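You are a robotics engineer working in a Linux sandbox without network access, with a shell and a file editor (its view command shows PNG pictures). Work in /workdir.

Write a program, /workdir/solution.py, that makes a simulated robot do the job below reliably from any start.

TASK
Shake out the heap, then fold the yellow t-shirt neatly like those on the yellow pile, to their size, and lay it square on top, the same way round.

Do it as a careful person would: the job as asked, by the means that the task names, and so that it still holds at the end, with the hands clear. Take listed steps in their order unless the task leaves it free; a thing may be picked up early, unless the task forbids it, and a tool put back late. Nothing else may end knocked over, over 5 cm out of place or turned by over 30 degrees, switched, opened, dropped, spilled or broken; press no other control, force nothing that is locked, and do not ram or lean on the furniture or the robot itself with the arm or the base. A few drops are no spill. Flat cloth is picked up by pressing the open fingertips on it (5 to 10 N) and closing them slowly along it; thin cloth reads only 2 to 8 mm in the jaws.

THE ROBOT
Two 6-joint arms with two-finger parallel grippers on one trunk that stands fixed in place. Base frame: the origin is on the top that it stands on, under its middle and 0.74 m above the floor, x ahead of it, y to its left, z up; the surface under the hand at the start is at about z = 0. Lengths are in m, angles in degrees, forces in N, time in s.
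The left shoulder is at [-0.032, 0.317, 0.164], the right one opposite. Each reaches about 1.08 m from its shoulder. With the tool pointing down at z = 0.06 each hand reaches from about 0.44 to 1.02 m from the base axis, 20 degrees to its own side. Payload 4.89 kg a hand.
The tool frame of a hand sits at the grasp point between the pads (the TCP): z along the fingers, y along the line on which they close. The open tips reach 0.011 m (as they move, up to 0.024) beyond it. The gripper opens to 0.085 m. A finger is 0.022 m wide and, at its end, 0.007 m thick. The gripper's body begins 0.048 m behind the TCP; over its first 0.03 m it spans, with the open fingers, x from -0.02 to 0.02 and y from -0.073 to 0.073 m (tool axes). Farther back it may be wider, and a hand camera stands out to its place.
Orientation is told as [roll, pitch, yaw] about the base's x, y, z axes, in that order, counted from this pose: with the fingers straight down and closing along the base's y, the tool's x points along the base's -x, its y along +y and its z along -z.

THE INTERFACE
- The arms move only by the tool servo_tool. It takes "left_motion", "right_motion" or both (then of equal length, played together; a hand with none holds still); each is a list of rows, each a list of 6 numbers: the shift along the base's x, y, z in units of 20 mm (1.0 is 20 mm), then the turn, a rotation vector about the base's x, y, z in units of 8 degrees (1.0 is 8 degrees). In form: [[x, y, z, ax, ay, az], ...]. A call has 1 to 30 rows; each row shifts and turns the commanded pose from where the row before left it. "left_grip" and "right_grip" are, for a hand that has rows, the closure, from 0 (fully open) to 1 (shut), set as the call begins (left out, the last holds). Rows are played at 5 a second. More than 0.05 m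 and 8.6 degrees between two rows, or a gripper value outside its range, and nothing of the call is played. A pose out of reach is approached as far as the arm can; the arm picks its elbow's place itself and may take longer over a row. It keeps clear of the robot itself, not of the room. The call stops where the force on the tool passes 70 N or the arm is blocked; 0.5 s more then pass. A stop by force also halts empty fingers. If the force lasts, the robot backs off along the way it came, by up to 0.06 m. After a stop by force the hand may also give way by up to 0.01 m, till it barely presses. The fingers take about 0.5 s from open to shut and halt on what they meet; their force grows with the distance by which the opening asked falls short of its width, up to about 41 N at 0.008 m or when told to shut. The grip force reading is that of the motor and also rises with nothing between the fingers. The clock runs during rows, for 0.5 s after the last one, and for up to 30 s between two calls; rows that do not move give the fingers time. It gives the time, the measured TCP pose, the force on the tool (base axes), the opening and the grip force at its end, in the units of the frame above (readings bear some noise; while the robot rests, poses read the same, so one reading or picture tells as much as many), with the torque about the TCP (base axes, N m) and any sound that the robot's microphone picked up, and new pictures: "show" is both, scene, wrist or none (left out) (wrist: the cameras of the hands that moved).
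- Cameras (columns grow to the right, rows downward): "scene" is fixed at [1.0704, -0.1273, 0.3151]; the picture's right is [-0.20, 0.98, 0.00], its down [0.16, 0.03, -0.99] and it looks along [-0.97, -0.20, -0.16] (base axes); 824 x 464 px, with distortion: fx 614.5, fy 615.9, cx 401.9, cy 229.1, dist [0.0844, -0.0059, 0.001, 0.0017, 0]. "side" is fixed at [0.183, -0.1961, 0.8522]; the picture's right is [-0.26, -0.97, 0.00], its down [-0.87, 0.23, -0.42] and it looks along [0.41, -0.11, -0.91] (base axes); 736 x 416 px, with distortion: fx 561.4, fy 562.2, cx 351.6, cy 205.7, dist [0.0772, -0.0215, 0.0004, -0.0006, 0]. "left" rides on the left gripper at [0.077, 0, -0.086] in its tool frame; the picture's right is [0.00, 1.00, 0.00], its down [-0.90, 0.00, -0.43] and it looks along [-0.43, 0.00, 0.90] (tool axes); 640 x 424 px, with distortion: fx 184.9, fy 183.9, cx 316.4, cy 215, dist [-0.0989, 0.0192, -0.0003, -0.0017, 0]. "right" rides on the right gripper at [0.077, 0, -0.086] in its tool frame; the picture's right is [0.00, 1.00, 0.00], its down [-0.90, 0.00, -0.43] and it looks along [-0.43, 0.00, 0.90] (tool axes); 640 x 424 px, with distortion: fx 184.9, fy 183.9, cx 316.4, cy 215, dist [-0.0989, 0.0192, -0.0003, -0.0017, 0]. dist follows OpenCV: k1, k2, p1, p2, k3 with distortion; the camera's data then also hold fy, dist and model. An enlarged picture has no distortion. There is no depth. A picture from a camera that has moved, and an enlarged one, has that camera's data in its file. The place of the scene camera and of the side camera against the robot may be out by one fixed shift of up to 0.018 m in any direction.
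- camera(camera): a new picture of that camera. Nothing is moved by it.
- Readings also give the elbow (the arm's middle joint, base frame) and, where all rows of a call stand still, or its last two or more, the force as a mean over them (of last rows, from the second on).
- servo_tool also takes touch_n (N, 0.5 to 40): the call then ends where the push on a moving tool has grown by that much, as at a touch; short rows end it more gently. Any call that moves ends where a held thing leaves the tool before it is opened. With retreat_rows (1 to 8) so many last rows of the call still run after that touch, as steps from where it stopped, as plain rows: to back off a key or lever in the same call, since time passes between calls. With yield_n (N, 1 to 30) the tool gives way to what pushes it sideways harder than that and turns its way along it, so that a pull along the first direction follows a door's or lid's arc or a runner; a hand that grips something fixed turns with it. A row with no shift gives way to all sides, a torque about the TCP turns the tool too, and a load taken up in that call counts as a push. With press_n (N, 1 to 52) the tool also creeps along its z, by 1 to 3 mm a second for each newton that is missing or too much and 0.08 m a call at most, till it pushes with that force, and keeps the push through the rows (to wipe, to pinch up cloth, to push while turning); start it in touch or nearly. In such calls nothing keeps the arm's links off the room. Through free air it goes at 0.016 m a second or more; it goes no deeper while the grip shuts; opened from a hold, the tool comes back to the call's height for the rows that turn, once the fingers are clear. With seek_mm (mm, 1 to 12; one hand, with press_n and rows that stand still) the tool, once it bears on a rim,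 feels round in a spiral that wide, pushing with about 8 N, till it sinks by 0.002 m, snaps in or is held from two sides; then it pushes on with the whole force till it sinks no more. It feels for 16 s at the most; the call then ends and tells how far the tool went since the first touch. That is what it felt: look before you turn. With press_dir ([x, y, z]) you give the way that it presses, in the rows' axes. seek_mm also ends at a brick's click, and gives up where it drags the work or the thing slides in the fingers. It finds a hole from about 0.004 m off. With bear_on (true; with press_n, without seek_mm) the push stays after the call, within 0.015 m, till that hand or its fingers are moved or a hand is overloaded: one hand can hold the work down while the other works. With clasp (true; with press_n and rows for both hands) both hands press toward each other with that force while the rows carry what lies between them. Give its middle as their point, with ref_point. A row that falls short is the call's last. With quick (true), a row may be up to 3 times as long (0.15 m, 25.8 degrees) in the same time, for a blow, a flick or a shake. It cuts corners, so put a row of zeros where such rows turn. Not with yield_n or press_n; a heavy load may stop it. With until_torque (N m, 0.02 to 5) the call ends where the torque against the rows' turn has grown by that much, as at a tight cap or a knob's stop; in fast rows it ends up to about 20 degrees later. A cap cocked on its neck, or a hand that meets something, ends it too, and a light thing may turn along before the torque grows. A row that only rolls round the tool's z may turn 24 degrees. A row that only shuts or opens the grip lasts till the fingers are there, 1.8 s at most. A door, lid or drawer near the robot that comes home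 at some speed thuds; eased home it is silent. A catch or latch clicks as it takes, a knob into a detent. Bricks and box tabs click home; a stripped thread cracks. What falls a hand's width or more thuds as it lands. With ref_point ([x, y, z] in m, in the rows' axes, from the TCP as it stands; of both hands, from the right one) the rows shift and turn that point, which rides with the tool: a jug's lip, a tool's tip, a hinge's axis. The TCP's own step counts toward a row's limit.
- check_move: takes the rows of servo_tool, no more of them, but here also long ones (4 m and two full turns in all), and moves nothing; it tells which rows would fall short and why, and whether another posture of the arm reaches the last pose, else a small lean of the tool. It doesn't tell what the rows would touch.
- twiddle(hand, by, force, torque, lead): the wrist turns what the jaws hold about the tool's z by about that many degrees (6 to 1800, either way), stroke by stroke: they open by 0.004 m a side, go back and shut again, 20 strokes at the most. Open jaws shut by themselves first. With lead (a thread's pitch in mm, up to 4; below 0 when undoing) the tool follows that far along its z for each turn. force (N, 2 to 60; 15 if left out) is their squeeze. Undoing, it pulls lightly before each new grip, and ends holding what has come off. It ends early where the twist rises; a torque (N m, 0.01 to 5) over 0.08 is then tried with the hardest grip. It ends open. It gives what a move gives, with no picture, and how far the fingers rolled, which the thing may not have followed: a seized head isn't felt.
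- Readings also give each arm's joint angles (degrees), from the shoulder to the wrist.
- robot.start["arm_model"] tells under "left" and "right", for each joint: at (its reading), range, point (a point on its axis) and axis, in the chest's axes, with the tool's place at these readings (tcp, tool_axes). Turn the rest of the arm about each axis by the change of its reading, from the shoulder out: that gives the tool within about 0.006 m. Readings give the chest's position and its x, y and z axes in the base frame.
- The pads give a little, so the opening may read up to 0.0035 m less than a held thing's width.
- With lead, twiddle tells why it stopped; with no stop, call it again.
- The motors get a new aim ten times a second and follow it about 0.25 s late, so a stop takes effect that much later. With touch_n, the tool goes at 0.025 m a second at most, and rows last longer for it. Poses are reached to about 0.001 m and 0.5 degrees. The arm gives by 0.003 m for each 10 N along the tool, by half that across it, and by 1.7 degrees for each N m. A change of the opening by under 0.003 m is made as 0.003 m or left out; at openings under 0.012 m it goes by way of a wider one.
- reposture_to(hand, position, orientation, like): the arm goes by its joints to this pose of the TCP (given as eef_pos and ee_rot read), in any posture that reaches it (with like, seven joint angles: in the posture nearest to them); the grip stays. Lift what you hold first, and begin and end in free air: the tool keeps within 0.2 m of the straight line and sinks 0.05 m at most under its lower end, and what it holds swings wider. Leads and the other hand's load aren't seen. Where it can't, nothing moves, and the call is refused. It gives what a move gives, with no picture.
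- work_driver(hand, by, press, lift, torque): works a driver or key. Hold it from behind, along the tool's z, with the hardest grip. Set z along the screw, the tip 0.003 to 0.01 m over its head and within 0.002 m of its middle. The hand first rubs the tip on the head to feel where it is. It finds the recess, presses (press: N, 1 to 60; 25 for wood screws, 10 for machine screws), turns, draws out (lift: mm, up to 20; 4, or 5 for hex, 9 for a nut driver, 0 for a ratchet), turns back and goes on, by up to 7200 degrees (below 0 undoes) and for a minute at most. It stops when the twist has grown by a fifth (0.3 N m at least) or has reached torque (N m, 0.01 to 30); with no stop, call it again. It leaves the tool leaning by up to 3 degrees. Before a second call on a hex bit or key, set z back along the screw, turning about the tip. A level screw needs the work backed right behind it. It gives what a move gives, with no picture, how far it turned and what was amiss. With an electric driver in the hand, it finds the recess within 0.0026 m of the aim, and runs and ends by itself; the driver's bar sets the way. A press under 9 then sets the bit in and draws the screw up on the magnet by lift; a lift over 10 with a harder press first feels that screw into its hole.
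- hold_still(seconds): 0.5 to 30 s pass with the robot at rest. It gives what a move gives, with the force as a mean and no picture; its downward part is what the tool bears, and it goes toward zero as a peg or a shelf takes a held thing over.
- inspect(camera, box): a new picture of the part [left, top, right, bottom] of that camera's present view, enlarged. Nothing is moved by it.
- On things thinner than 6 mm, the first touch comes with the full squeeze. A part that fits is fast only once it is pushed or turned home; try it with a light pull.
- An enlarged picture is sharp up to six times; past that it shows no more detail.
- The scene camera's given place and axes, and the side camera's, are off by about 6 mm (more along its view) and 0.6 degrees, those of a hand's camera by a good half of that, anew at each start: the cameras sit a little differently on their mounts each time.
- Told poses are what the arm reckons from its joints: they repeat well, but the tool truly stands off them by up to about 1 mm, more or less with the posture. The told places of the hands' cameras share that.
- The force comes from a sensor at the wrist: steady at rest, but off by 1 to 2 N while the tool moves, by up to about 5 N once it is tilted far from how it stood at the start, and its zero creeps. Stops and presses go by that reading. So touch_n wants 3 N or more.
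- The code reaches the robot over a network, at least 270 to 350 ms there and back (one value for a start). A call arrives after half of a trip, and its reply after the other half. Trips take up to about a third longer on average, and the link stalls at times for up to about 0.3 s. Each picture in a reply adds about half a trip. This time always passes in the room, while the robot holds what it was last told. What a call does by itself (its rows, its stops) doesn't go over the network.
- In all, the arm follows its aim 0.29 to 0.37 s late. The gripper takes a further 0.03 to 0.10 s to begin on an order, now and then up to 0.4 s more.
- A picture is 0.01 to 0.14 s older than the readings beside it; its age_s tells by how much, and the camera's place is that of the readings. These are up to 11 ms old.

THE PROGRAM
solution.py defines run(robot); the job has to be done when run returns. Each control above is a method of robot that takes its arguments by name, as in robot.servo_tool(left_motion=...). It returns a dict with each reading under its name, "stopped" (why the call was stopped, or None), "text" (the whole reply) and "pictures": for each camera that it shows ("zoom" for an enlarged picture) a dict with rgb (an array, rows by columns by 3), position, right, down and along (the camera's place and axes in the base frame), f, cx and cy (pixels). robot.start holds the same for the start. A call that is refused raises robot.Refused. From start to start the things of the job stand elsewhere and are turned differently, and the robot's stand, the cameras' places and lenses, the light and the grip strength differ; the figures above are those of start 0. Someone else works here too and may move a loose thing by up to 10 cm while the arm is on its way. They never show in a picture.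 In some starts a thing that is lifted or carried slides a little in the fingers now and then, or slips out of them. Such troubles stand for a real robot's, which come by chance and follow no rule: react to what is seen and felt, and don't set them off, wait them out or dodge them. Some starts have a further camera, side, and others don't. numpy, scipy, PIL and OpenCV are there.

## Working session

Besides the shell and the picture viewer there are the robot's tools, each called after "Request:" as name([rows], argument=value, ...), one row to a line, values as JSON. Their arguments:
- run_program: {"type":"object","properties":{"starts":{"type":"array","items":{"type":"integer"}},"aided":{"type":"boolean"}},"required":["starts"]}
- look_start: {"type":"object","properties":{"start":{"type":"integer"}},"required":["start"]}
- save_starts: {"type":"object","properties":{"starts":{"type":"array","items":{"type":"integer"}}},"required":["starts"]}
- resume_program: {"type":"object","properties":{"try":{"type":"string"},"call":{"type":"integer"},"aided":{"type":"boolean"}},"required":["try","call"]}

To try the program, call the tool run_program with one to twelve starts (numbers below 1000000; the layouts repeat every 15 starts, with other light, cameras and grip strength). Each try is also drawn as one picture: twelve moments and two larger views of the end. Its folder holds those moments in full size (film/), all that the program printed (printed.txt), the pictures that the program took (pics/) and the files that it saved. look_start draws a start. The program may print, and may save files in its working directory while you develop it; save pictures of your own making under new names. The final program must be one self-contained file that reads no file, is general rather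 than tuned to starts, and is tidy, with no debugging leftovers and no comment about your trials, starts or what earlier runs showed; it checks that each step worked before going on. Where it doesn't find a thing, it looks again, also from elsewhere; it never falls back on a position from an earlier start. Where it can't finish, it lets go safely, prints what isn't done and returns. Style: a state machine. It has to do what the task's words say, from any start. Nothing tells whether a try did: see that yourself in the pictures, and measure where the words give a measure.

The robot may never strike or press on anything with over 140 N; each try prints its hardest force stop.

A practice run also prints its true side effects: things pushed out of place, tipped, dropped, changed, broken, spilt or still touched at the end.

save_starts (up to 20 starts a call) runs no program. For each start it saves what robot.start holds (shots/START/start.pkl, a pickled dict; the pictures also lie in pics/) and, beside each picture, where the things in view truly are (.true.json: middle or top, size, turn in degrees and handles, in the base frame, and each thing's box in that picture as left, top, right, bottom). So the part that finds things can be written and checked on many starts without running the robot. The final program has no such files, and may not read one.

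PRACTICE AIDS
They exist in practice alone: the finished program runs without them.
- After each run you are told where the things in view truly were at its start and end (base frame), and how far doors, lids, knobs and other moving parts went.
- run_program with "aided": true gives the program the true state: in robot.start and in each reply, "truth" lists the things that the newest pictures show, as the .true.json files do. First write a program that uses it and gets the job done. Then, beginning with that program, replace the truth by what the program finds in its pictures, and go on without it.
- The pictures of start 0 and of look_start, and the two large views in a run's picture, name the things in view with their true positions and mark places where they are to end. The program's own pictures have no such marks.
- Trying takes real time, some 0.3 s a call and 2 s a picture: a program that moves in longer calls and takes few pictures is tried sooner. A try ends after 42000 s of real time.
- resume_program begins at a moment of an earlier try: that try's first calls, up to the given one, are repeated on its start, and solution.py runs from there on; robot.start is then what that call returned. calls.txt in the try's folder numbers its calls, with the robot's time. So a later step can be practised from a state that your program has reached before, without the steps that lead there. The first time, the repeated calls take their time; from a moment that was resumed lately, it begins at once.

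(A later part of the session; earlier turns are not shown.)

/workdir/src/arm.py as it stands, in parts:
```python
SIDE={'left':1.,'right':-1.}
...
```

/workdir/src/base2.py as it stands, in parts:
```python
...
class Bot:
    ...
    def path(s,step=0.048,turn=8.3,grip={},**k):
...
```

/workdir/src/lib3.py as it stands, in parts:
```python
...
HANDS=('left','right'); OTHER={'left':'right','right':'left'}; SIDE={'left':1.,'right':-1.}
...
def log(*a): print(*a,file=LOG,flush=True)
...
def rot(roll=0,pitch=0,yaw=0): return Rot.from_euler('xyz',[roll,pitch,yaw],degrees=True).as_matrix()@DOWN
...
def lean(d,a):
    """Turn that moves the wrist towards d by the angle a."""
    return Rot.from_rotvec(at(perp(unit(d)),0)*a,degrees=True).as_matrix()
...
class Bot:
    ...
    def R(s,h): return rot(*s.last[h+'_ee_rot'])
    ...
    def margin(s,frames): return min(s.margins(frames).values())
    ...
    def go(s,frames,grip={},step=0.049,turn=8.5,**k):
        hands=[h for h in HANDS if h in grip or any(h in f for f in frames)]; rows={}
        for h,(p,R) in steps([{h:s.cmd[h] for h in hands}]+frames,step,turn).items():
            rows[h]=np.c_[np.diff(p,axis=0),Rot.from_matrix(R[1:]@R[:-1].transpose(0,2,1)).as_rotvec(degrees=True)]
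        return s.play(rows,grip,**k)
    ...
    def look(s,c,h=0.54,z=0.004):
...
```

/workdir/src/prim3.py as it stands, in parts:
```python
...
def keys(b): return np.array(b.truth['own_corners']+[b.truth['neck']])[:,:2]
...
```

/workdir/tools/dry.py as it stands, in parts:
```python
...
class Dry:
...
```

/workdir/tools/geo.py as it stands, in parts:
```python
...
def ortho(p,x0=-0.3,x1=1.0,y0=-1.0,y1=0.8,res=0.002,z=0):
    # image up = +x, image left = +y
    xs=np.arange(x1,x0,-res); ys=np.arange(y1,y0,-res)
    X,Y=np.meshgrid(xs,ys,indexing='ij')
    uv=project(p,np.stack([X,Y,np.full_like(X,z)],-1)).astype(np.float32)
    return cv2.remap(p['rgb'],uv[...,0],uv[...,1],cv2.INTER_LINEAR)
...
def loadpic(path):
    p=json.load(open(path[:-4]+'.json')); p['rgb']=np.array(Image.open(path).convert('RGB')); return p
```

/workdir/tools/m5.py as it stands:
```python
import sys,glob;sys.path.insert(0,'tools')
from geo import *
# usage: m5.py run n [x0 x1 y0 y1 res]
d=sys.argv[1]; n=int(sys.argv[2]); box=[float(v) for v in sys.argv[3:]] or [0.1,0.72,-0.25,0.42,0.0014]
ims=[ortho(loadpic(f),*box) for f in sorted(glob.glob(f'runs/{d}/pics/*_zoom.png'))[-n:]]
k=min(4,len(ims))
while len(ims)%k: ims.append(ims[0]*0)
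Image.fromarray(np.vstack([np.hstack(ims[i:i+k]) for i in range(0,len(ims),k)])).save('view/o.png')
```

View /workdir/view/a.png

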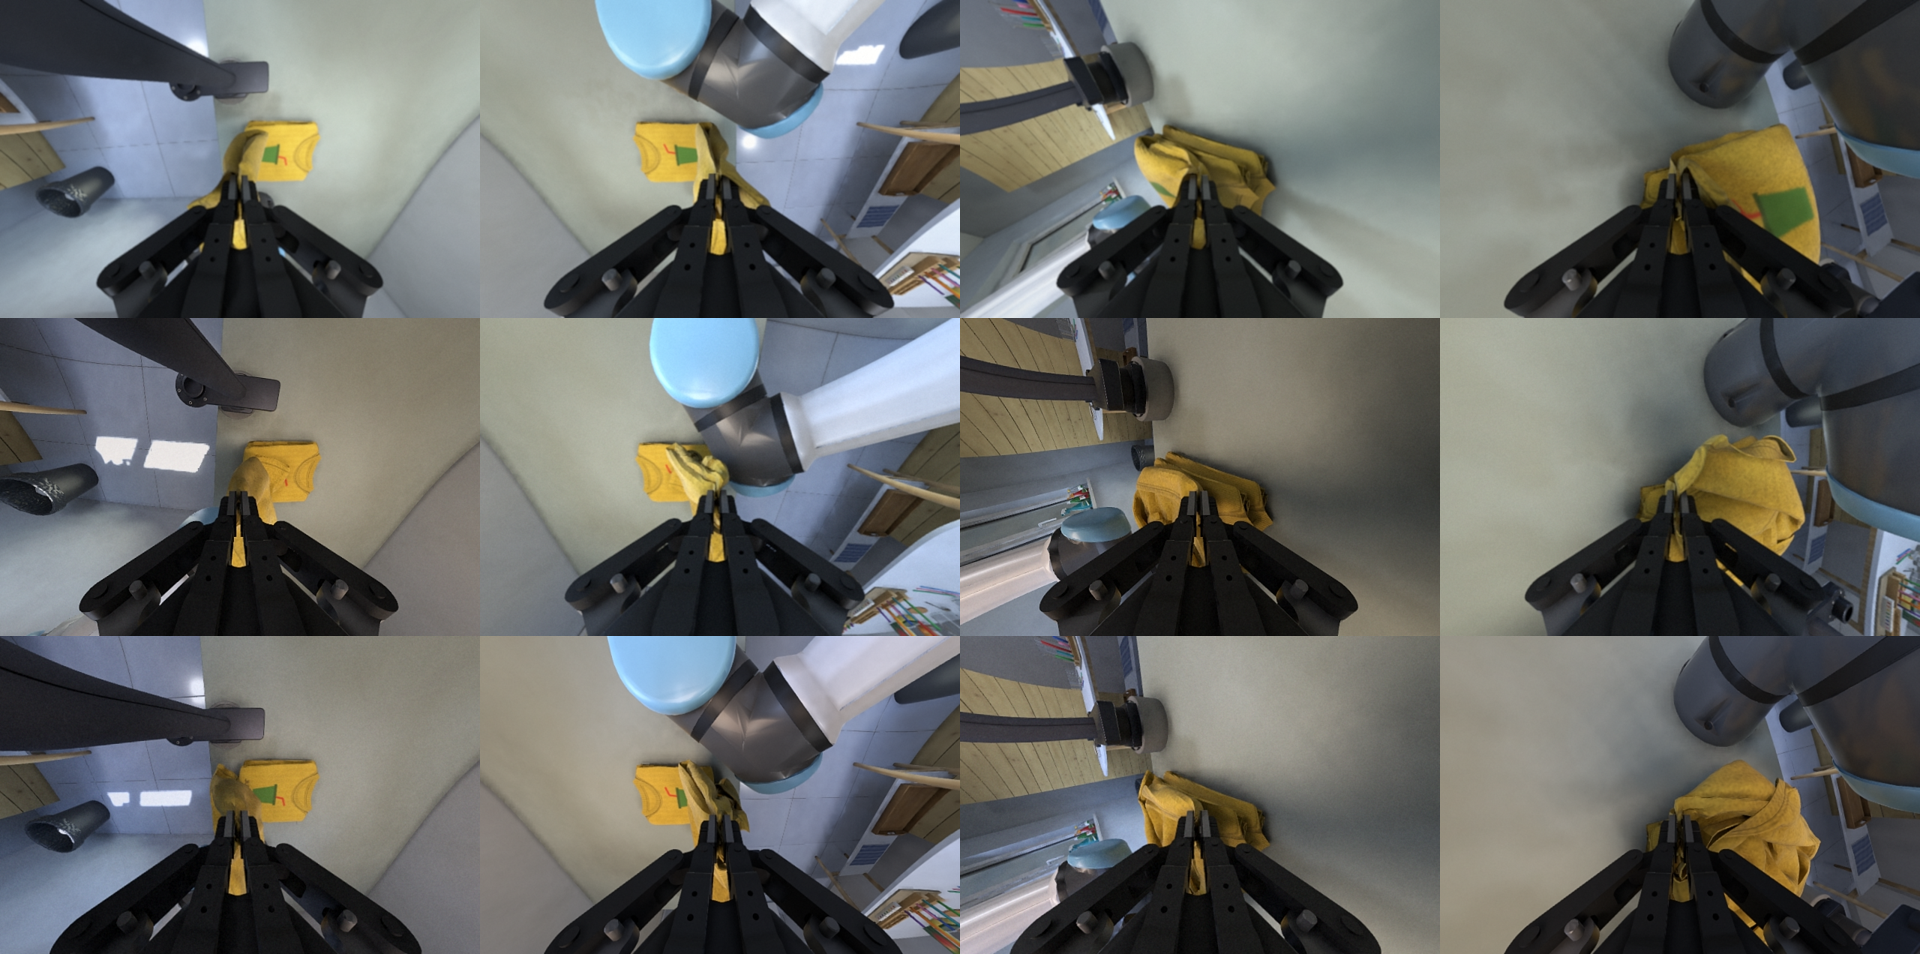

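View /workdir/view/b.png

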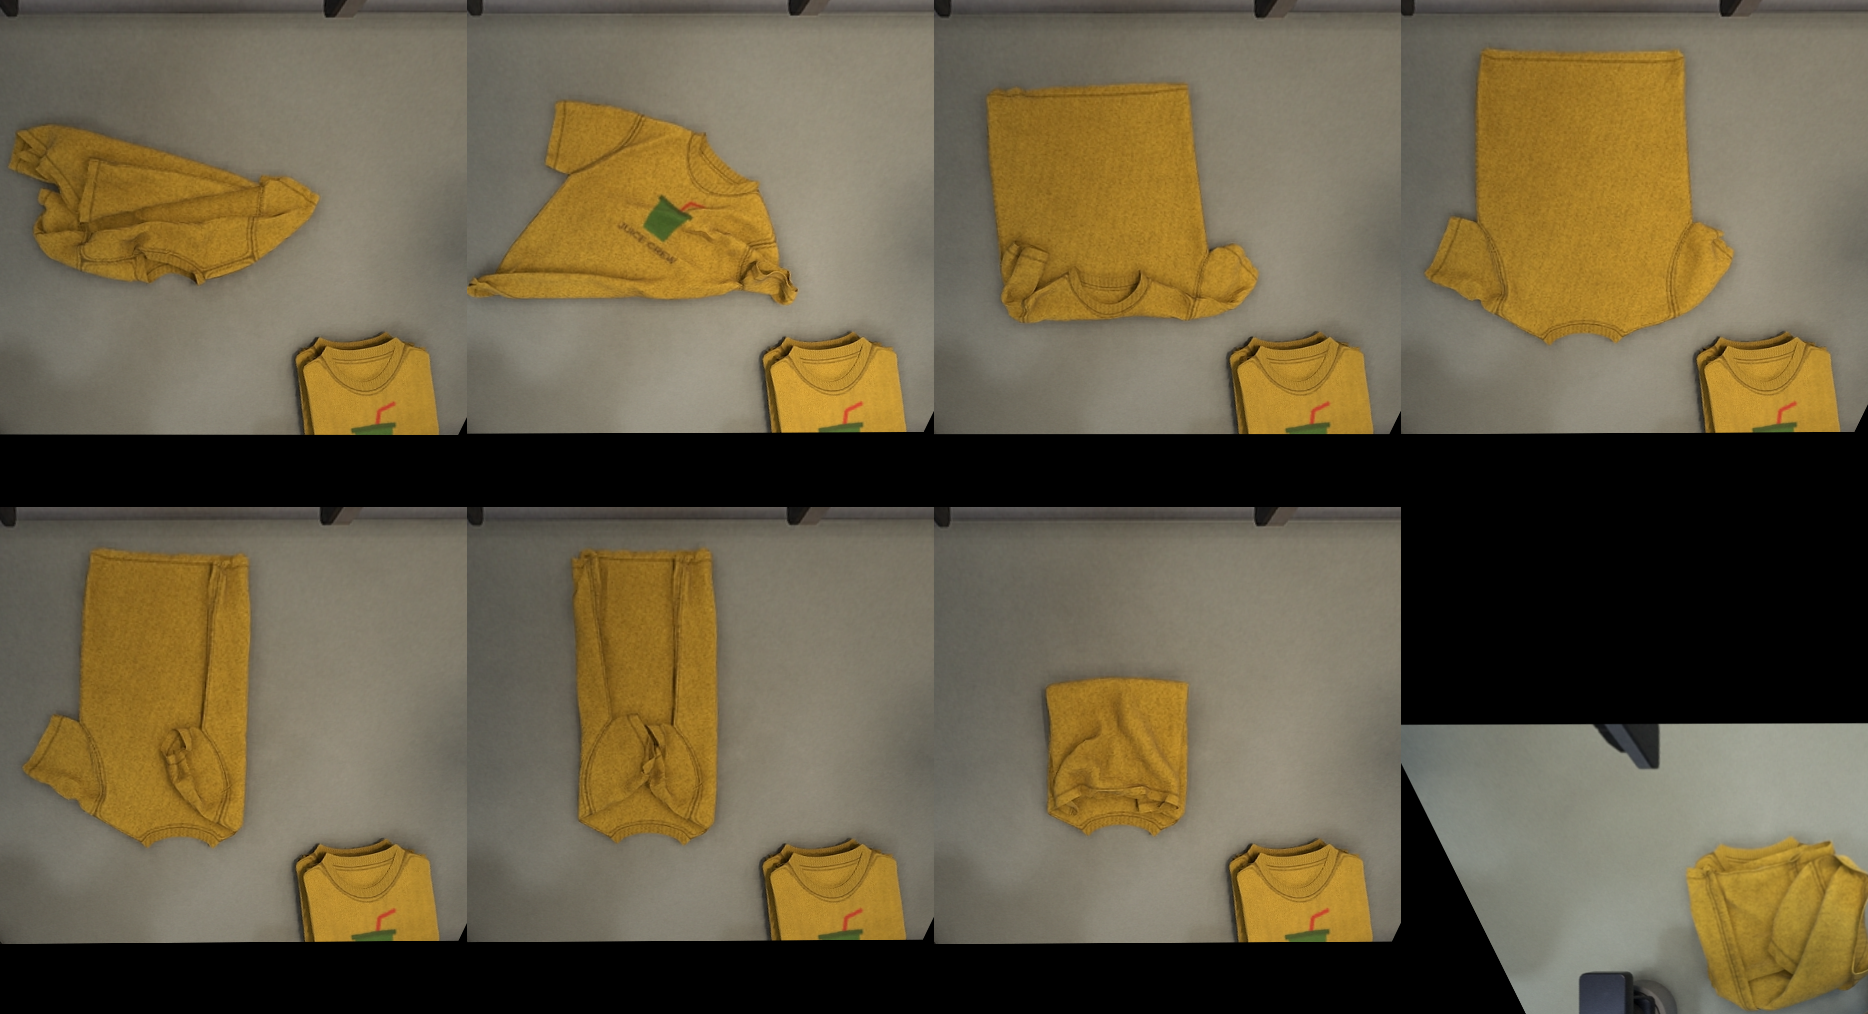

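```bash
cd /workdir && python3 tools/m5.py 015_start12 8 -0.05 0.76 -0.34 0.36 0.0015; cp view/o.png view/a.png; python3 - <<'E'
import sys,glob;sys.path.insert(0,'tools')
from geo import *
rows=[]
for s in (10,3,13,4):
    fs=sorted(glob.glob(f'runs/015_start{s}/pics/*_zoom.png'))[1:7]
    ims=[ortho(loadpic(f),0.22,0.76,-0.2,0.42,0.002) for f in fs]
    while len(ims)<6: ims.append(ims[0]*0)
    rows.append(np.hstack(ims))
Image.fromarray(np.vstack(rows)).save('view/b.png')
E
```

```text
(no output)
```

View /workdir/view/a.png

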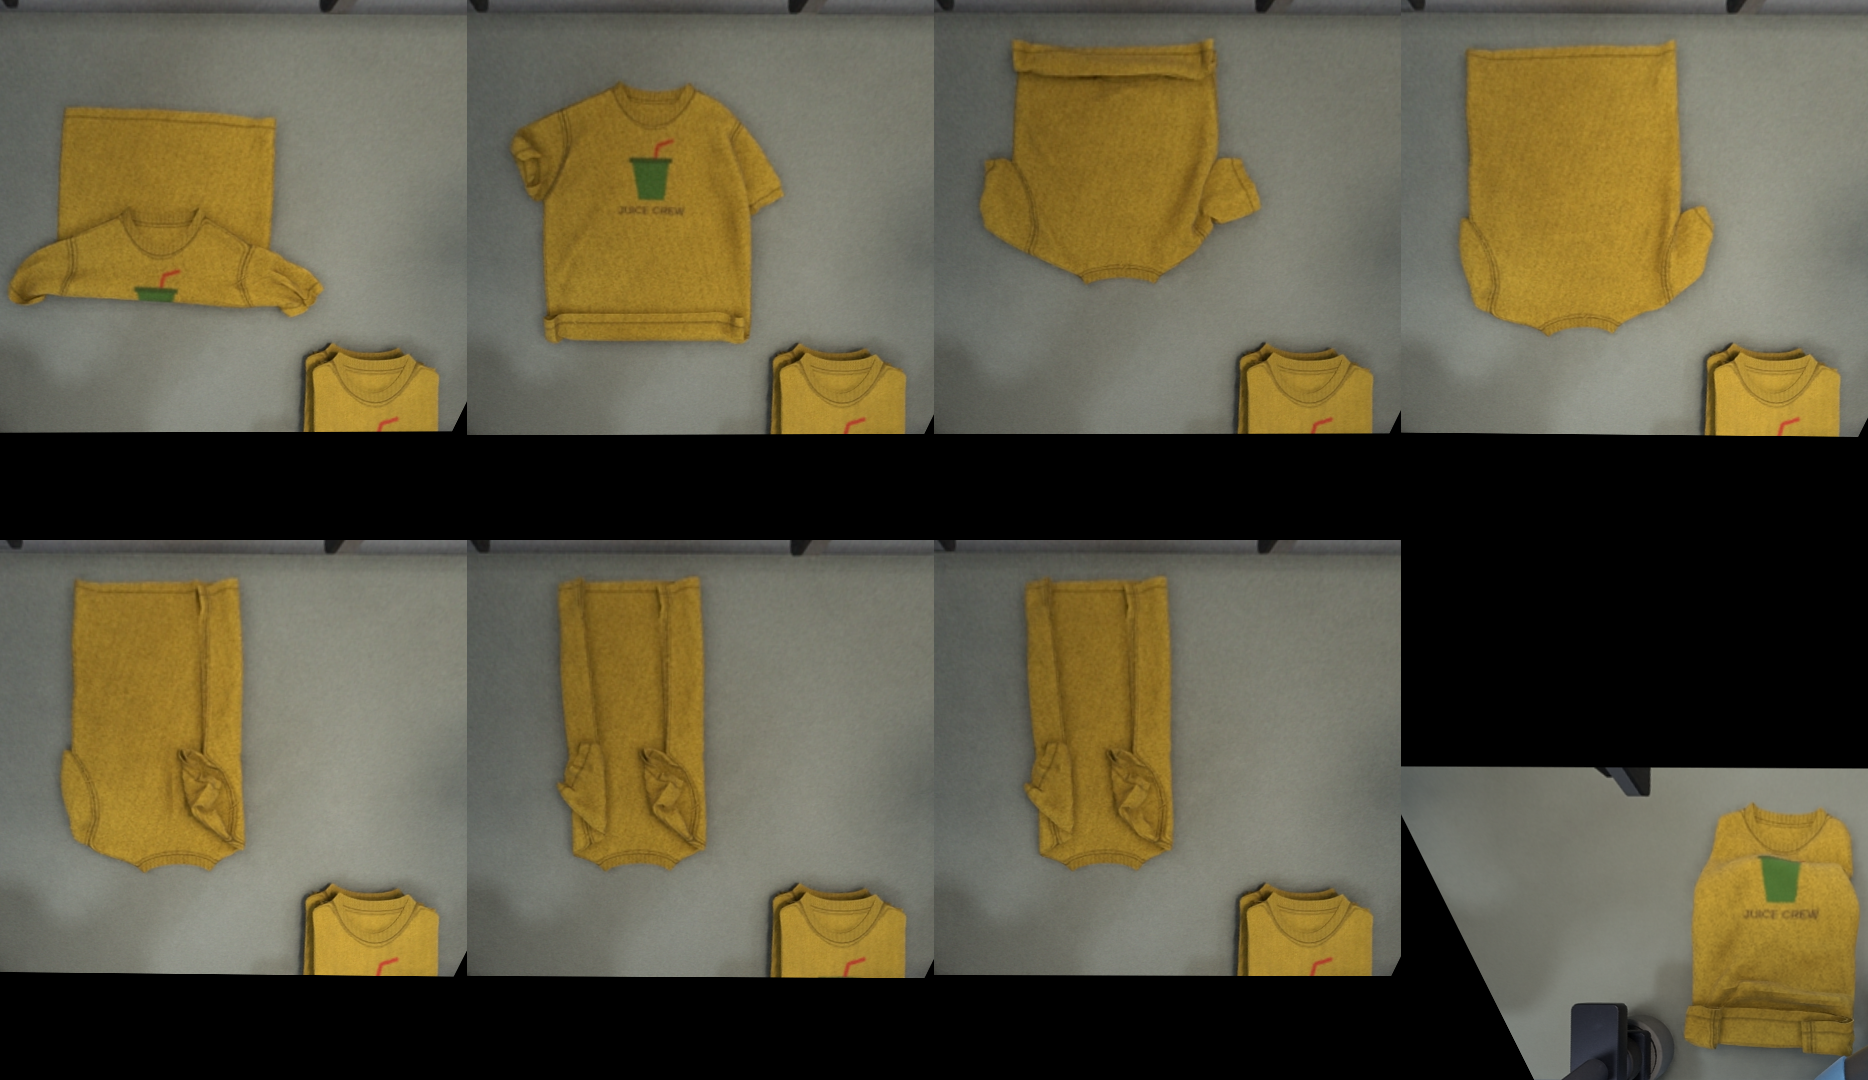

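View /workdir/view/b.png

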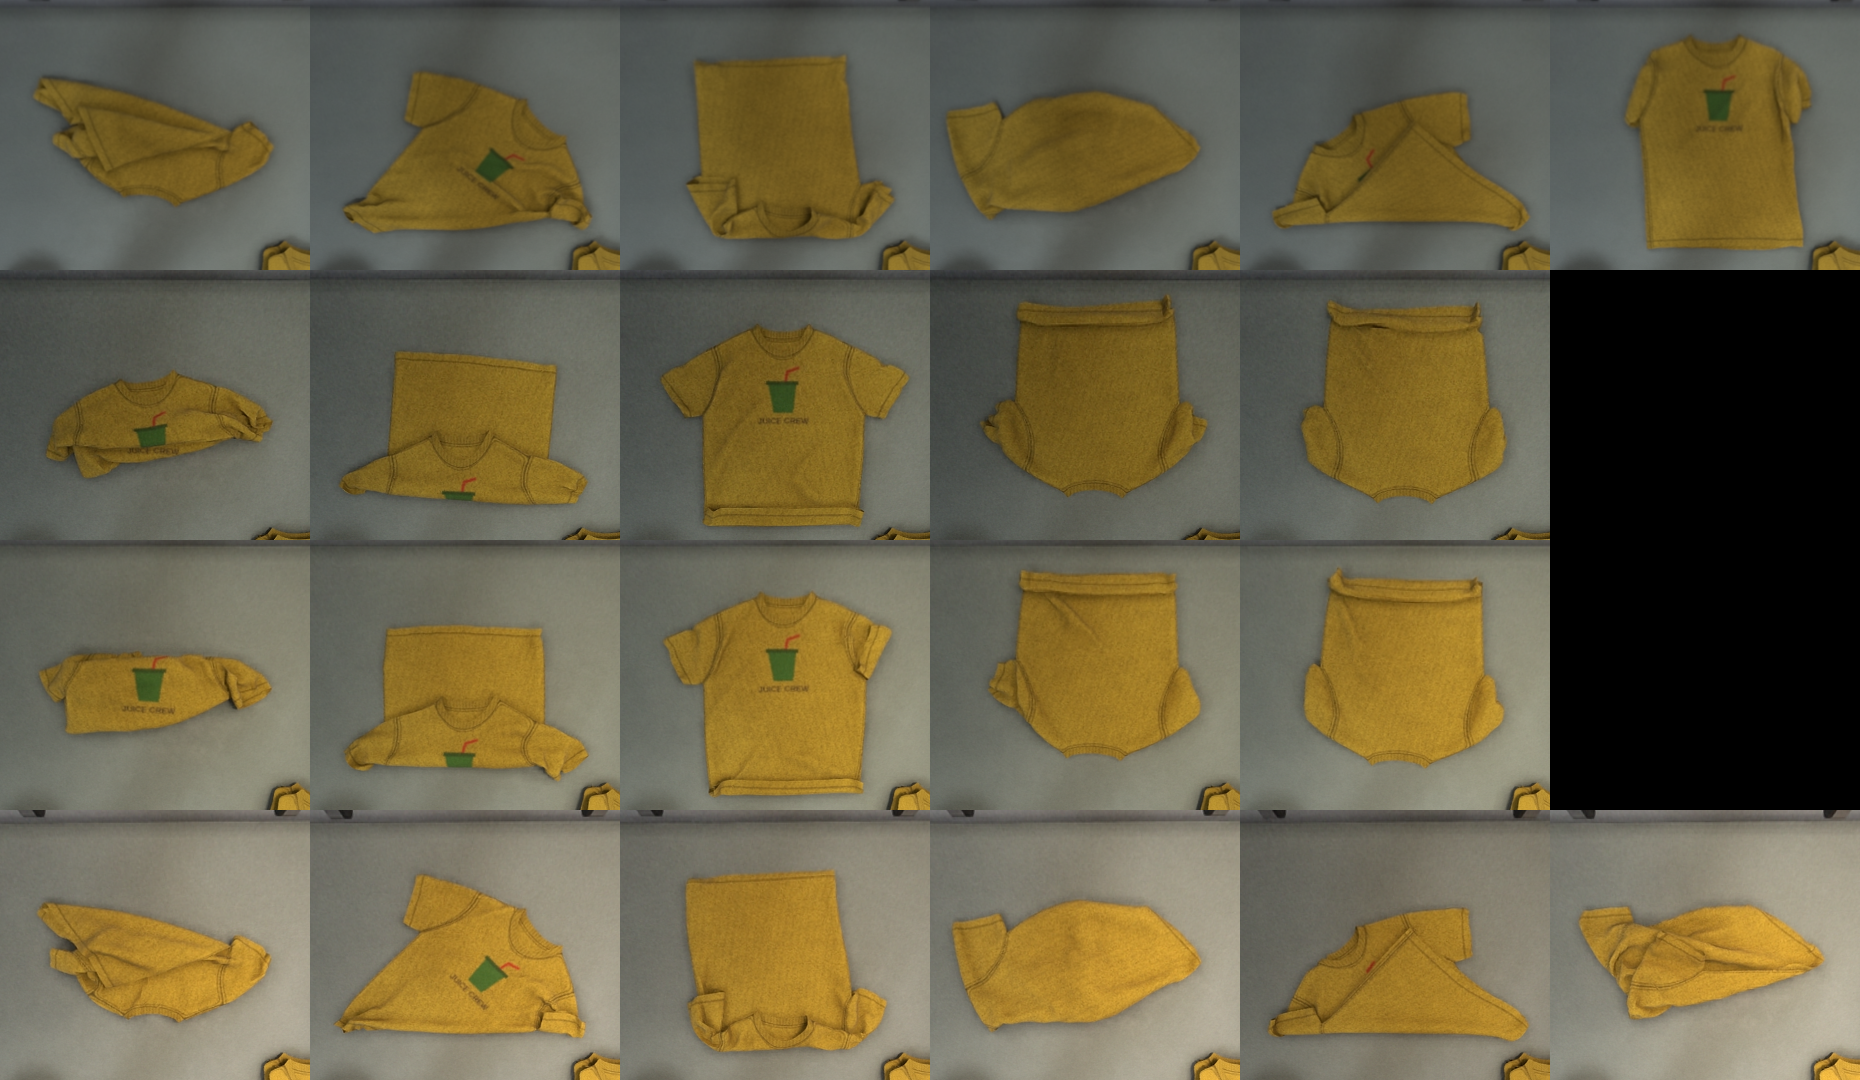

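```bash
cd /workdir
ls runs; ls runs/007_start7 runs/007_start7/pics; cat runs/007_start7/log.txt | head -30 | cut -c1-250; grep -l . runs/*/printed.txt | head; cat runs/015_start11/calls.txt | sed -n 36,58p | cut -c1-150; cat tools/dry.py
```

```text
003_start9
004_start9
005_start10
005_start11
005_start12
005_start9
006_start10
006_start11
006_start12
006_start13
006_start5
006_start9
007_start1
007_start10
007_start11
007_start12
007_start13
007_start14
007_start3
007_start4
007_start5
007_start7
007_start8
007_start9
008_start14
009_start14
010_start14
011_start14
012_start14
013_start14
014_start14
015_start10
015_start11
015_start12
015_start13
015_start14
015_start3
015_start4
015_start9
runs/007_start7:
calls.txt
film
film.png
log.txt
pics
printed.txt
solution.py

runs/007_start7/pics:
000_left.json
000_left.png
000_right.json
000_right.png
000_scene.json
000_scene.png
000_side.json
000_side.png
002_zoom.json
002_zoom.png
014_zoom.json
014_zoom.png
030_zoom.json
030_zoom.png
046_zoom.json
046_zoom.png
#1 t=2.4  l=[0.356,0.42,0.364] [0,0,0] w=0.0853 F=[0,0,0] r=[0.419,-0.3,0.35] [0,0,0] w=0.0853 F=[0,0,0]
#2 inspect
   TRUTH {'own_corners': [[0.296,0.342,0.001],[0.288,0.414,0.001],[0.39,0.471,0.001],[0.215,0.366,0.001]],'neck': [0.314,0.505,0.005],'lies_open': 0.21,'top_z': 0.111}
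pick [0.38854899 0.46924894] [-0.99693838 -0.07819125]
#3 t=5.5  l=[0.388,0.469,0.036] [0,0,4] w=0.0471 F=[0,0,0] r=[0.419,-0.299,0.35] [0,0,0] w=0.0853 F=[0,0,0]
#4 t=7.1  l=[0.388,0.468,0.03] [0,0,4] w=0.0471 F=[0,0,0] r=[0.419,-0.299,0.35] [0,0,0] w=0.0853 F=[0,0,0]
#5 t=8.6  l=[0.388,0.469,0.024] [0,0,4] w=0.0471 F=[0,0,1] r=[0.419,-0.299,0.35] [0,0,0] w=0.0853 F=[0,0,0]
#6 t=10.2  l=[0.388,0.469,0.023] [0,0,4] w=0.0477 F=[-1,0,6] r=[0.419,-0.299,0.35] [0,0,0] w=0.0853 F=[0,0,1]
#7 t=12.9  l=[0.388,0.469,0.026] [0,0,4] w=0.0047 F=[0,0,6] r=[0.419,-0.299,0.35] [0,0,0] w=0.0853 F=[0,0,0]
#8 t=17.3  l=[0.459,-0.001,0.549] [0,0,0] w=0.0043 F=[0,0,-1] r=[0.419,-0.299,0.35] [0,0,0] w=0.0853 F=[0,0,0]
#9 t=20.3  l=[0.46,0.001,0.549] [0,0,0] w=0.0043 F=[0,0,-1] r=[0.42,-0.3,0.35] [0,0,0] w=0.0853 F=[-1,1,0]
#10 t=24.7  l=[0.46,0.359,0.039] [0,0,0] w=0.0047 F=[0,0,0] r=[0.474,0.002,0.364] [0,0,0] w=0.0853 F=[0,-1,1]
#11 inspect
   TRUTH {'own_corners': [[0.476,-0.017,0.002],[0.408,0.172,0.002],[0.461,0.359,0.027],[0.411,-0.06,0.006]],'neck': [0.506,0.16,0.002],'lies_open': 0.35,'top_z': 0.041}
far [ 0.39590645 -0.05800516] [0.02540286 0.9996773 ] 0.421985654037663
#12 t=28.7  l=[0.46,0.359,0.039] [0,0,0] w=0.0047 F=[0,0,0] r=[0.396,-0.057,0.036] [0,0,89] w=0.0471 F=[0,0,0]
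#13 t=30.2  l=[0.46,0.359,0.039] [0,0,0] w=0.0047 F=[0,-1,0] r=[0.396,-0.057,0.031] [0,0,88] w=0.0471 F=[0,0,1]
#14 t=31.8  l=[0.46,0.359,0.039] [0,0,0] w=0.0047 F=[0,-1,0] r=[0.396,-0.057,0.025] [0,0,88] w=0.0471 F=[0,1,0]
#15 t=33.3  l=[0.46,0.359,0.039] [0,0,0] w=0.0047 F=[0,0,0] r=[0.396,-0.057,0.023] [0,0,88] w=0.048 F=[0,-1,8]
#16 t=35.9  l=[0.46,0.359,0.039] [0,0,0] w=0.0047 F=[0,0,0] r=[0.396,-0.056,0.026] [0,0,89] w=0.0047 F=[-2,0,8]
#17 t=38.8  l=[0.519,0.345,0.439] [0,0,0] w=0.0043 F=[0,0,0] r=[0.52,-0.066,0.44] [0,0,89] w=0.0047 F=[-1,2,0]
#18 t=41.3 stopped in row 8 (left hand): the force on the tool changed by as much as was asked; the commanded pose now lies on the row's line,as far along as the tool got l=[0.519,0.375,0.439] [0,0,0] w=0.0047 F=[0,-3,-1] r=[0.52,-0.097,0.439] [0,0,8
#19 t=43.2  l=[0.519,0.375,0.439] [0,0,0] w=0.0047 F=[0,-3,0] r=[0.52,-0.096,0.44] [0,0,89] w=0.0047 F=[-1,3,-1]
#20 t=44.9 stopped in row 5 (left hand): the force on the tool passed its limit at 150 N (the readings are from after the stop); the commanded pose is now the measured one l=[0.597,0.372,0.389] [0,0,0] w=0.0047 F=[-2,-3,1] r=[0.59,-0.093,0.395] [-6,-
#21 t=47.2  l=[0.597,0.373,0.517] [0,0,0] w=0.0477 F=[-1,0,0] r=[0.59,-0.092,0.525] [-5,0,89] w=0.0465 F=[-16,-1,-8]
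#22 t=50.3  l=[0.3,0.55,0.299] [0,0,0] w=0.0477 F=[0,0,0] r=[0.466,0.141,0.366] [1,0,0] w=0.0853 F=[0,0,0]
   drift right [-0.002  -0.0006 -0.0018]
#23 inspect
   TRUTH {'own_corners': [[0.602,-0.032,0.001],[0.596,0.206,0.002],[0.573,0.292,0.008],[0.617,-0.153,0.002]],'neck': [0.641,0.084,0.013],'lies_open': 0.26,'top_z': 0.058}
mode sleeve
runs/004_start9/printed.txt
runs/005_start10/printed.txt
runs/005_start11/printed.txt
runs/005_start12/printed.txt
runs/005_start9/printed.txt
runs/009_start14/printed.txt
runs/010_start14/printed.txt
36 96.9 s servo_tool
37 97.2 s inspect
38 100.8 s servo_tool
39 106.8 s servo_tool
40 110.2 s servo_tool
41 113.1 s servo_tool
42 116.2 s servo_tool
43 116.5 s inspect
44 121.0 s servo_tool
45 122.9 s servo_tool
46 126.2 s servo_tool
47 128.1 s servo_tool
48 131.6 s servo_tool
49 131.9 s inspect
50 136.1 s servo_tool
51 138.0 s servo_tool
52 142.5 s servo_tool
53 144.6 s servo_tool
54 148.1 s servo_tool
55 148.4 s inspect
56 153.2 s servo_tool
57 154.8 s servo_tool
58 157.7 s servo_tool
# kinematic stand-in for the robot: checks row limits and plans
import numpy as np,os,sys,time
from scipy.spatial.transform import Rotation as Rot
class Dry:
    def __init__(s,l,r,truths):
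        s.p={'left':np.array(l,float),'right':np.array(r,float)}; s.R={h:np.eye(3) for h in s.p}; s.w=dict.fromkeys(s.p,0.085); s.t=0; s.truths=truths; s.i=0; s.start=s.o()
    def o(s,stop=None):
        o={'clock':round(s.t,1),'stopped':stop,'text':'','truth':s.truths[min(s.i,len(s.truths)-1)],'pictures':{'zoom':None}}
        for h in s.p:
            o[h+'_eef_pos']=s.p[h].tolist(); o[h+'_ee_rot']=Rot.from_matrix(s.R[h]).as_euler('xyz',degrees=True).tolist(); o[h+'_force']=[0,0,6 if s.p[h][2]<0.04 else 0]; o[h+'_grip_width']=max(s.w[h],0.003)
        return o
    def servo_tool(s,**k):
        for h in s.p:
            rr=k.get(h+'_motion') or []; assert len(rr)<=30; n=0
            if h+'_grip' in k: s.w[h]=0.085*(1-k[h+'_grip'])
            for r in rr[:3] if 'touch_n' in k else rr:
                r=np.array(r); m=3 if k.get('quick') else 1
                assert np.linalg.norm(r[:3])*0.02<=0.05*m and np.linalg.norm(r[3:])*8<=8.6*m,r
                s.p[h]=s.p[h]+r[:3]*0.02; s.R[h]=Rot.from_rotvec(r[3:]*8,degrees=True).as_matrix()@s.R[h]
        s.t+=1.1+0.2*max(len(k.get(h+'_motion') or []) for h in s.p)
        return s.o('touch' if 'touch_n' in k else None)
    def inspect(s,**k): s.i+=1; s.t+=.45; return s.o()
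def tee(k): return [{'name':'yellow t-shirt','own_corners':[list(p)+[0] for p in k[:4]],'neck':list(k[4])+[0]}]
```

```bash
cd /workdir && python3 - <<'E'
import pickle,glob,os
for s in sorted(int(x) for x in os.listdir('shots')):
    d=pickle.load(open(f'shots/{s}/start.pkl','rb'))
    print(s,s%15,d['left_eef_pos'],d['left_ee_rot'],d['right_eef_pos'],d['right_ee_rot'],d['chest position'] if 'chest position' in d else '',list(d['pictures']), d['pictures']['left']['rgb'].shape, round(d['pictures']['left']['f']))
print(d.keys())
E
cat tools/geo.py
```

```text
0 0 [0.3867, -0.0498, 0.3216] [0.0, 0.0, 0.3] [0.3525, -0.4365, 0.3694] [0.0, 0.0, 0.2] [0.0001, -0.0, 0.1642] ['scene', 'right', 'left', 'side'] (424, 640, 3) 185
1 1 [0.5169, 0.5892, 0.2691] [0.0, 0.0, 0.0] [0.4673, 0.082, 0.3409] [0.0, 0.0, 0.0] [-0.0002, 0.0002, 0.164] ['scene', 'right', 'left', 'side'] (424, 640, 3) 185
2 2 [0.4874, 0.5018, 0.3039] [0.0, 0.0, 0.0] [0.6533, -0.2818, 0.272] [0.0, 0.0, 0.0] [0.0001, -0.0001, 0.1642] ['scene', 'right', 'left', 'side'] (424, 640, 3) 185
3 3 [0.4012, 0.4698, 0.3236] [0.1, -0.1, 0.0] [0.3845, 0.0557, 0.313] [0.1, -0.1, 0.0] [-0.0001, 0.0, 0.1639] ['scene', 'right', 'left', 'side'] (424, 640, 3) 185
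4 4 [0.4449, 0.625, 0.3315] [0.0, 0.0, 0.1] [0.3855, 0.0447, 0.3289] [0.0, 0.0, 0.1] [0.0, -0.0002, 0.164] ['scene', 'right', 'left', 'side'] (424, 640, 3) 185
5 5 [0.437, 0.5818, 0.3135] [0.0, 0.0, 0.0] [0.3833, 0.0639, 0.3069] [0.0, -0.1, -0.2] [-0.0001, 0.0001, 0.1641] ['scene', 'right', 'left', 'side'] (424, 640, 3) 185
6 6 [0.3688, 0.5083, 0.3636] [0.1, 0.1, 0.1] [0.3847, 0.0534, 0.3041] [0.0, 0.0, 0.0] [0.0001, -0.0001, 0.1642] ['scene', 'right', 'left', 'side'] (424, 640, 3) 185
7 7 [0.4212, 0.495, 0.2881] [0.0, 0.0, 0.0] [0.3821, 0.0676, 0.2725] [0.0, 0.1, 0.1] [0.0, -0.0001, 0.164] ['scene', 'right', 'left', 'side'] (424, 640, 3) 185
8 8 [0.5196, 0.5418, 0.3004] [0.0, 0.0, 0.0] [0.4668, 0.0837, 0.3347] [0.0, 0.0, 0.1] [0.0, -0.0001, 0.1642] ['scene', 'right', 'left', 'side'] (424, 640, 3) 185
9 9 [0.4718, 0.5297, 0.3669] [0.0, 0.0, 0.0] [0.3821, 0.0688, 0.3658] [0.1, 0.0, 0.1] [0.0001, 0.0001, 0.164] ['scene', 'right', 'left', 'side'] (424, 640, 3) 185
10 10 [0.3729, 0.5291, 0.3708] [0.1, 0.0, 0.0] [0.4745, 0.0004, 0.2918] [0.0, 0.0, 0.1] [0.0002, 0.0001, 0.1639] ['scene', 'right', 'left', 'side'] (424, 640, 3) 185
11 11 [0.3268, 0.496, 0.339] [0.0, 0.0, 0.0] [0.467, 0.0835, 0.3163] [0.0, -0.1, 0.0] [0.0, -0.0001, 0.1639] ['scene', 'right', 'left', 'side'] (424, 640, 3) 185
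12 12 [0.4044, 0.5614, 0.3438] [0.0, 0.0, 0.0] [0.3867, 0.0364, 0.3321] [0.0, 0.1, 0.0] [0.0001, -0.0, 0.1639] ['scene', 'right', 'left', 'side'] (424, 640, 3) 185
13 13 [0.3992, 0.5517, 0.309] [0.0, 0.0, 0.0] [0.4655, 0.0931, 0.3207] [0.0, 0.0, 0.0] [0.0001, -0.0, 0.1639] ['scene', 'right', 'left', 'side'] (424, 640, 3) 185
14 14 [0.4294, 0.5665, 0.3396] [-0.2, 0.0, 0.1] [0.3884, 0.0211, 0.3602] [0.0, -0.1, -0.1] [0.0001, -0.0, 0.164] ['scene', 'right', 'left', 'side'] (424, 640, 3) 185
15 0 [0.562, -0.0115, 0.3377] [0.0, 0.0, 0.2] [0.4529, -0.6414, 0.2789] [0.0, 0.2, 0.3] [-0.0001, 0.0002, 0.164] ['scene', 'right', 'left', 'side'] (424, 640, 3) 185
16 1 [0.3919, 0.6056, 0.3292] [0.0, 0.0, 0.0] [0.4735, 0.0273, 0.2779] [0.0, 0.0, 0.1] [-0.0, -0.0001, 0.164] ['scene', 'right', 'left', 'side'] (424, 640, 3) 185
17 2 [0.4441, 0.496, 0.2626] [0.0, 0.0, 0.1] [0.6538, -0.282, 0.2718] [0.0, 0.0, 0.0] [-0.0, -0.0, 0.1641] ['scene', 'right', 'left', 'side'] (424, 640, 3) 185
18 3 [0.422, 0.5898, 0.2688] [0.1, 0.0, 0.0] [0.4665, 0.0869, 0.2912] [0.0, 0.0, 0.0] [-0.0, 0.0001, 0.1639] ['scene', 'right', 'left', 'side'] (424, 640, 3) 185
30 0 [0.4736, -0.0471, 0.2941] [0.0, 0.0, 0.2] [0.434, -0.4792, 0.2994] [0.0, 0.0, 0.2] [-0.0003, 0.0001, 0.1641] ['scene', 'right', 'left', 'side'] (424, 640, 3) 185
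31 1 [0.4702, 0.4951, 0.2871] [0.0, 0.0, 0.0] [0.3846, 0.0555, 0.3523] [0.0, 0.0, 0.0] [0.0002, 0.0001, 0.164] ['scene', 'right', 'left', 'side'] (424, 640, 3) 185
45 0 [0.5624, -0.0069, 0.3487] [0.0, 0.0, 0.2] [0.3857, -0.5566, 0.3184] [-0.1, 0.0, 0.2] [-0.0001, 0.0002, 0.1642] ['scene', 'right', 'left', 'side'] (424, 640, 3) 185
46 1 [0.4316, 0.4871, 0.3665] [0.0, 0.1, 0.0] [0.4744, 0.0069, 0.2667] [0.0, 0.0, 0.1] [0.0, -0.0002, 0.1639] ['scene', 'right', 'left', 'side'] (424, 640, 3) 185
60 0 [0.5629, 0.0011, 0.3429] [0.0, 0.0, 0.2] [0.4464, -0.6353, 0.3504] [0.0, 0.0, 0.2] [-0.0, -0.0, 0.1641] ['scene', 'right', 'left', 'side'] (424, 640, 3) 185
100 10 [0.5101, 0.5393, 0.3255] [0.0, 0.0, 0.0] [0.3869, 0.0255, 0.3574] [0.0, 0.0, 0.1] [0.0001, -0.0, 0.1639] ['scene', 'right', 'left', 'side'] (424, 640, 3) 185
101 11 [0.3597, 0.5201, 0.3016] [0.0, 0.0, 0.0] [0.383, 0.0634, 0.2802] [0.0, 0.0, 0.0] [-0.0, -0.0, 0.164] ['scene', 'right', 'left', 'side'] (424, 640, 3) 185
102 12 [0.4052, 0.5309, 0.2845] [-0.1, 0.0, 0.0] [0.3864, 0.0431, 0.3482] [0.0, 0.0, -0.1] [0.0001, 0.0, 0.164] ['scene', 'right', 'left', 'side'] (424, 640, 3) 185
1000 10 [0.3584, 0.4852, 0.3354] [0.0, 0.0, 0.0] [0.4735, 0.038, 0.2798] [0.0, -0.1, 0.1] [0.0, 0.0002, 0.164] ['scene', 'right', 'left', 'side'] (424, 640, 3) 185
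1001 11 [0.4414, 0.5193, 0.3176] [0.0, 0.0, 0.0] [0.385, 0.0502, 0.3111] [0.0, 0.0, 0.0] [-0.0, 0.0, 0.1639] ['scene', 'right', 'left', 'side'] (424, 640, 3) 185
1005 0 [0.4672, -0.0894, 0.266] [0.0, 0.0, 0.2] [0.452, -0.5146, 0.3212] [-0.1, 0.1, 0.1] [-0.0001, 0.0002, 0.1642] ['scene', 'right', 'left', 'side'] (424, 640, 3) 185
50001 6 [0.5087, 0.5294, 0.3491] [0.0, 0.0, -0.1] [0.4728, 0.0425, 0.2722] [-0.1, -0.1, 0.2] [0.0001, -0.0001, 0.164] ['scene', 'right', 'left', 'side'] (424, 640, 3) 185
50002 7 [0.3477, 0.499, 0.3439] [0.0, 0.0, 0.0] [0.3879, 0.0248, 0.3476] [0.0, 0.0, 0.0] [-0.0001, -0.0, 0.164] ['scene', 'right', 'left', 'side'] (424, 640, 3) 185
777777 12 [0.5386, 0.5702, 0.2741] [0.0, 0.0, 0.0] [0.3885, 0.0155, 0.3374] [-0.1, 0.0, 0.0] [-0.0001, 0.0, 0.1641] ['scene', 'right', 'left', 'side'] (424, 640, 3) 185
999990 0 [0.3883, -0.0306, 0.3448] [0.0, 0.0, 0.2] [0.4643, -0.5773, 0.2865] [0.0, 0.0, 0.2] [-0.0001, 0.0001, 0.1641] ['scene', 'right', 'left', 'side'] (424, 640, 3) 185
999999 9 [0.4307, 0.5124, 0.3286] [0.0, 0.0, 0.0] [0.4736, 0.0051, 0.2866] [0.0, -0.1, 0.5] [-0.0001, 0.0001, 0.1639] ['scene', 'right', 'left', 'side'] (424, 640, 3) 185
dict_keys(['stopped', 'text', 'clock', 'left_eef_pos', 'left_ee_rot', 'left_force', 'left_moment', 'left_grip_width', 'left_finger_force', 'left_joint angles', 'left_elbow', 'right_eef_pos', 'right_ee_rot', 'right_force', 'right_moment', 'right_grip_width', 'right_finger_force', 'right_joint angles', 'right_elbow', 'chest position', 'chest axes', 'pictures', 'arm_model'])
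import numpy as np,cv2,pickle,json
from PIL import Image
def project(p,P):
    P=np.asarray(P,float); d=P-np.asarray(p['position'])
    z=d@np.asarray(p['along']); zz=np.where(z>1e-3,z,1e-3)
    x=d@np.asarray(p['right'])/zz; y=d@np.asarray(p['down'])/zz
    ok=z>1e-3
    r2=x*x+y*y
    if 'dist' in p and p['dist'] is not None:
        k1,k2,p1,p2,k3=p['dist']
        ok&=r2<9
        s=1+k1*r2+k2*r2*r2+k3*r2**3
        x,y=x*s+2*p1*x*y+p2*(r2+2*x*x),y*s+p1*(r2+2*y*y)+2*p2*x*y
    u=p['f']*x+p['cx']; v=p.get('fy',p['f'])*y+p['cy']
    return np.stack([np.where(ok,u,-1e4),np.where(ok,v,-1e4)],-1)
def ortho(p,x0=-0.3,x1=1.0,y0=-1.0,y1=0.8,res=0.002,z=0):
    # image up = +x, image left = +y
    xs=np.arange(x1,x0,-res); ys=np.arange(y1,y0,-res)
    X,Y=np.meshgrid(xs,ys,indexing='ij')
    uv=project(p,np.stack([X,Y,np.full_like(X,z)],-1)).astype(np.float32)
    return cv2.remap(p['rgb'],uv[...,0],uv[...,1],cv2.INTER_LINEAR)
def grid(im,x0=-0.3,x1=1.0,y0=-1.0,y1=0.8,res=0.002,step=0.1):
    im=im.copy()
    for x in np.arange(np.ceil(x0/step)*step,x1+1e-6,step):
        r=int(round((x1-x)/res)); ov=im.copy(); cv2.line(ov,(0,r),(im.shape[1],r),(0,255,255),1); im=cv2.addWeighted(ov,.3,im,.7,0); cv2.putText(im,f'{x:.1f}',(0,r),0,.4,(255,0,0))
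    for y in np.arange(np.ceil(y0/step)*step,y1+1e-6,step):
        c=int(round((y1-y)/res)); ov=im.copy(); cv2.line(ov,(c,0),(c,im.shape[0]),(0,255,255),1); im=cv2.addWeighted(ov,.3,im,.7,0); cv2.putText(im,f'{y:.1f}',(c,12),0,.4,(255,0,0))
    return im
def loadpic(path):
    p=json.load(open(path[:-4]+'.json')); p['rgb']=np.array(Image.open(path).convert('RGB')); return p
```

```bash
cd /workdir && cat > src/e12.py <<'E'
X=np.array([1.,0])
def run(robot):
    b=Bot(robot); b.walls=[(X,0.63)]
    def both(x,z,R): return {h:(np.array([x,0.26*SIDE[h],z]),R(SIDE[h])) for h in HANDS}
    for f in (both(0.42,0.42,lambda s:rot()),both(0.33,0.42,lambda s:lean(X,32)@rot()),both(0.42,0.42,lambda s:rot(0,0,70*s)),both(0.42,0.42,lambda s:rot(0,0,-70*s))):
        log('margin',b.margin([dict(b.cmd),f]))
        b.go([f],show='wrist')
    log('PILE',b.pile,'\nTEE',b.truth)
    if b.pile:
        c=np.array(b.pile['centre'][:2])
        b.look(c+[0.03,0],0.42,0.04)
        b.look(c+[0.15,0.05],0.5,0.04)
E
cat src/lib3.py src/see.py src/prim4.py src/e12.py > solution.py && cat > /tmp/d.py <<'E'
import sys; sys.path.insert(0,'tools'); sys.path.insert(0,'.')
from dry import *
import solution as S
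S.Top=lambda *a,**k:None
for l,r,p in (([0.3867,-0.0498,0.3216],[0.3525,-0.4365,0.3694],[0.188,0.1,0.031]),([0.4874,0.5018,0.3039],[0.6533,-0.2818,0.272],[0.04,-0.18,0.031]),([0.5169,0.5892,0.2691],[0.4673,0.082,0.3409],[0.1,-0.25,0.031])):
    S.run(Dry(l,r,[[{'name':'folded','centre':p}]]))
E
python3 /tmp/d.py; cat log.txt | cut -c1-200
```

```text
margin 0.09317296063995383
#1 t=2.5  l=[0.42,0.26,0.42] [0,0,0] w=0.085 F=[0,0,0] r=[0.42,-0.26,0.42] [0,0,0] w=0.085 F=[0,0,0]
margin 0.10316115277090034
#2 t=4.4  l=[0.33,0.26,0.42] [0,32,0] w=0.085 F=[0,0,0] r=[0.33,-0.26,0.42] [0,32,0] w=0.085 F=[0,0,0]
margin 0.10316115277090034
#3 t=7.3  l=[0.42,0.26,0.42] [0,0,70] w=0.085 F=[0,0,0] r=[0.42,-0.26,0.42] [0,0,-70] w=0.085 F=[0,0,0]
margin 0.124
#4 t=11.8  l=[0.42,0.26,0.42] [0,0,-70] w=0.085 F=[0,0,0] r=[0.42,-0.26,0.42] [0,0,70] w=0.085 F=[0,0,0]
PILE {'name': 'folded', 'centre': [0.188, 0.1, 0.031]} 
TEE None
#5 t=14.7  l=[0.232,0.1,0.334] [0,0,0] w=0.085 F=[0,0,0] r=[0.42,-0.32,0.25] [0,0,0] w=0.085 F=[0,0,0]
#6 inspect
#7 t=16.9  l=[0.34,0.15,0.414] [0,0,0] w=0.085 F=[0,0,0] r=[0.42,-0.27,0.25] [0,0,0] w=0.085 F=[0,0,0]
#8 inspect
margin -0.09029974984449539
#1 t=2.3  l=[0.42,0.26,0.42] [0,0,0] w=0.085 F=[0,0,0] r=[0.42,-0.26,0.42] [0,0,0] w=0.085 F=[0,0,0]
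margin 0.10316115277090034
#2 t=4.2  l=[0.33,0.26,0.42] [0,32,0] w=0.085 F=[0,0,0] r=[0.33,-0.26,0.42] [0,32,0] w=0.085 F=[0,0,0]
margin 0.10316115277090034
#3 t=7.1  l=[0.42,0.26,0.42] [0,0,70] w=0.085 F=[0,0,0] r=[0.42,-0.26,0.42] [0,0,-70] w=0.085 F=[0,0,0]
margin 0.124
#4 t=11.6  l=[0.42,0.26,0.42] [0,0,-70] w=0.085 F=[0,0,0] r=[0.42,-0.26,0.42] [0,0,70] w=0.085 F=[0,0,0]
PILE {'name': 'folded', 'centre': [0.04, -0.18, 0.031]} 
TEE None
#5 t=14.5  l=[0.42,0.24,0.25] [0,0,0] w=0.085 F=[0,0,0] r=[0.084,-0.18,0.334] [0,0,0] w=0.085 F=[0,0,0]
#6 inspect
#7 t=16.7  l=[0.42,0.29,0.25] [0,0,0] w=0.085 F=[0,0,0] r=[0.192,-0.13,0.414] [0,0,0] w=0.085 F=[0,0,0]
#8 inspect
margin 0.04803910281573644
#1 t=2.7  l=[0.42,0.26,0.42] [0,0,0] w=0.085 F=[0,0,0] r=[0.42,-0.26,0.42] [0,0,0] w=0.085 F=[0,0,0]
margin 0.10316115277090034
#2 t=4.6  l=[0.33,0.26,0.42] [0,32,0] w=0.085 F=[0,0,0] r=[0.33,-0.26,0.42] [0,32,0] w=0.085 F=[0,0,0]
margin 0.10316115277090034
#3 t=7.5  l=[0.42,0.26,0.42] [0,0,70] w=0.085 F=[0,0,0] r=[0.42,-0.26,0.42] [0,0,-70] w=0.085 F=[0,0,0]
margin 0.124
#4 t=12.0  l=[0.42,0.26,0.42] [0,0,-70] w=0.085 F=[0,0,0] r=[0.42,-0.26,0.42] [0,0,70] w=0.085 F=[0,0,0]
PILE {'name': 'folded', 'centre': [0.1, -0.25, 0.031]} 
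TEE None
#5 t=14.9  l=[0.42,0.17,0.25] [0,0,0] w=0.085 F=[0,0,0] r=[0.144,-0.25,0.334] [0,0,0] w=0.085 F=[0,0,0]
#6 inspect
#7 t=17.1  l=[0.42,0.22,0.25] [0,0,0] w=0.085 F=[0,0,0] r=[0.252,-0.2,0.414] [0,0,0] w=0.085 F=[0,0,0]
#8 inspect
```

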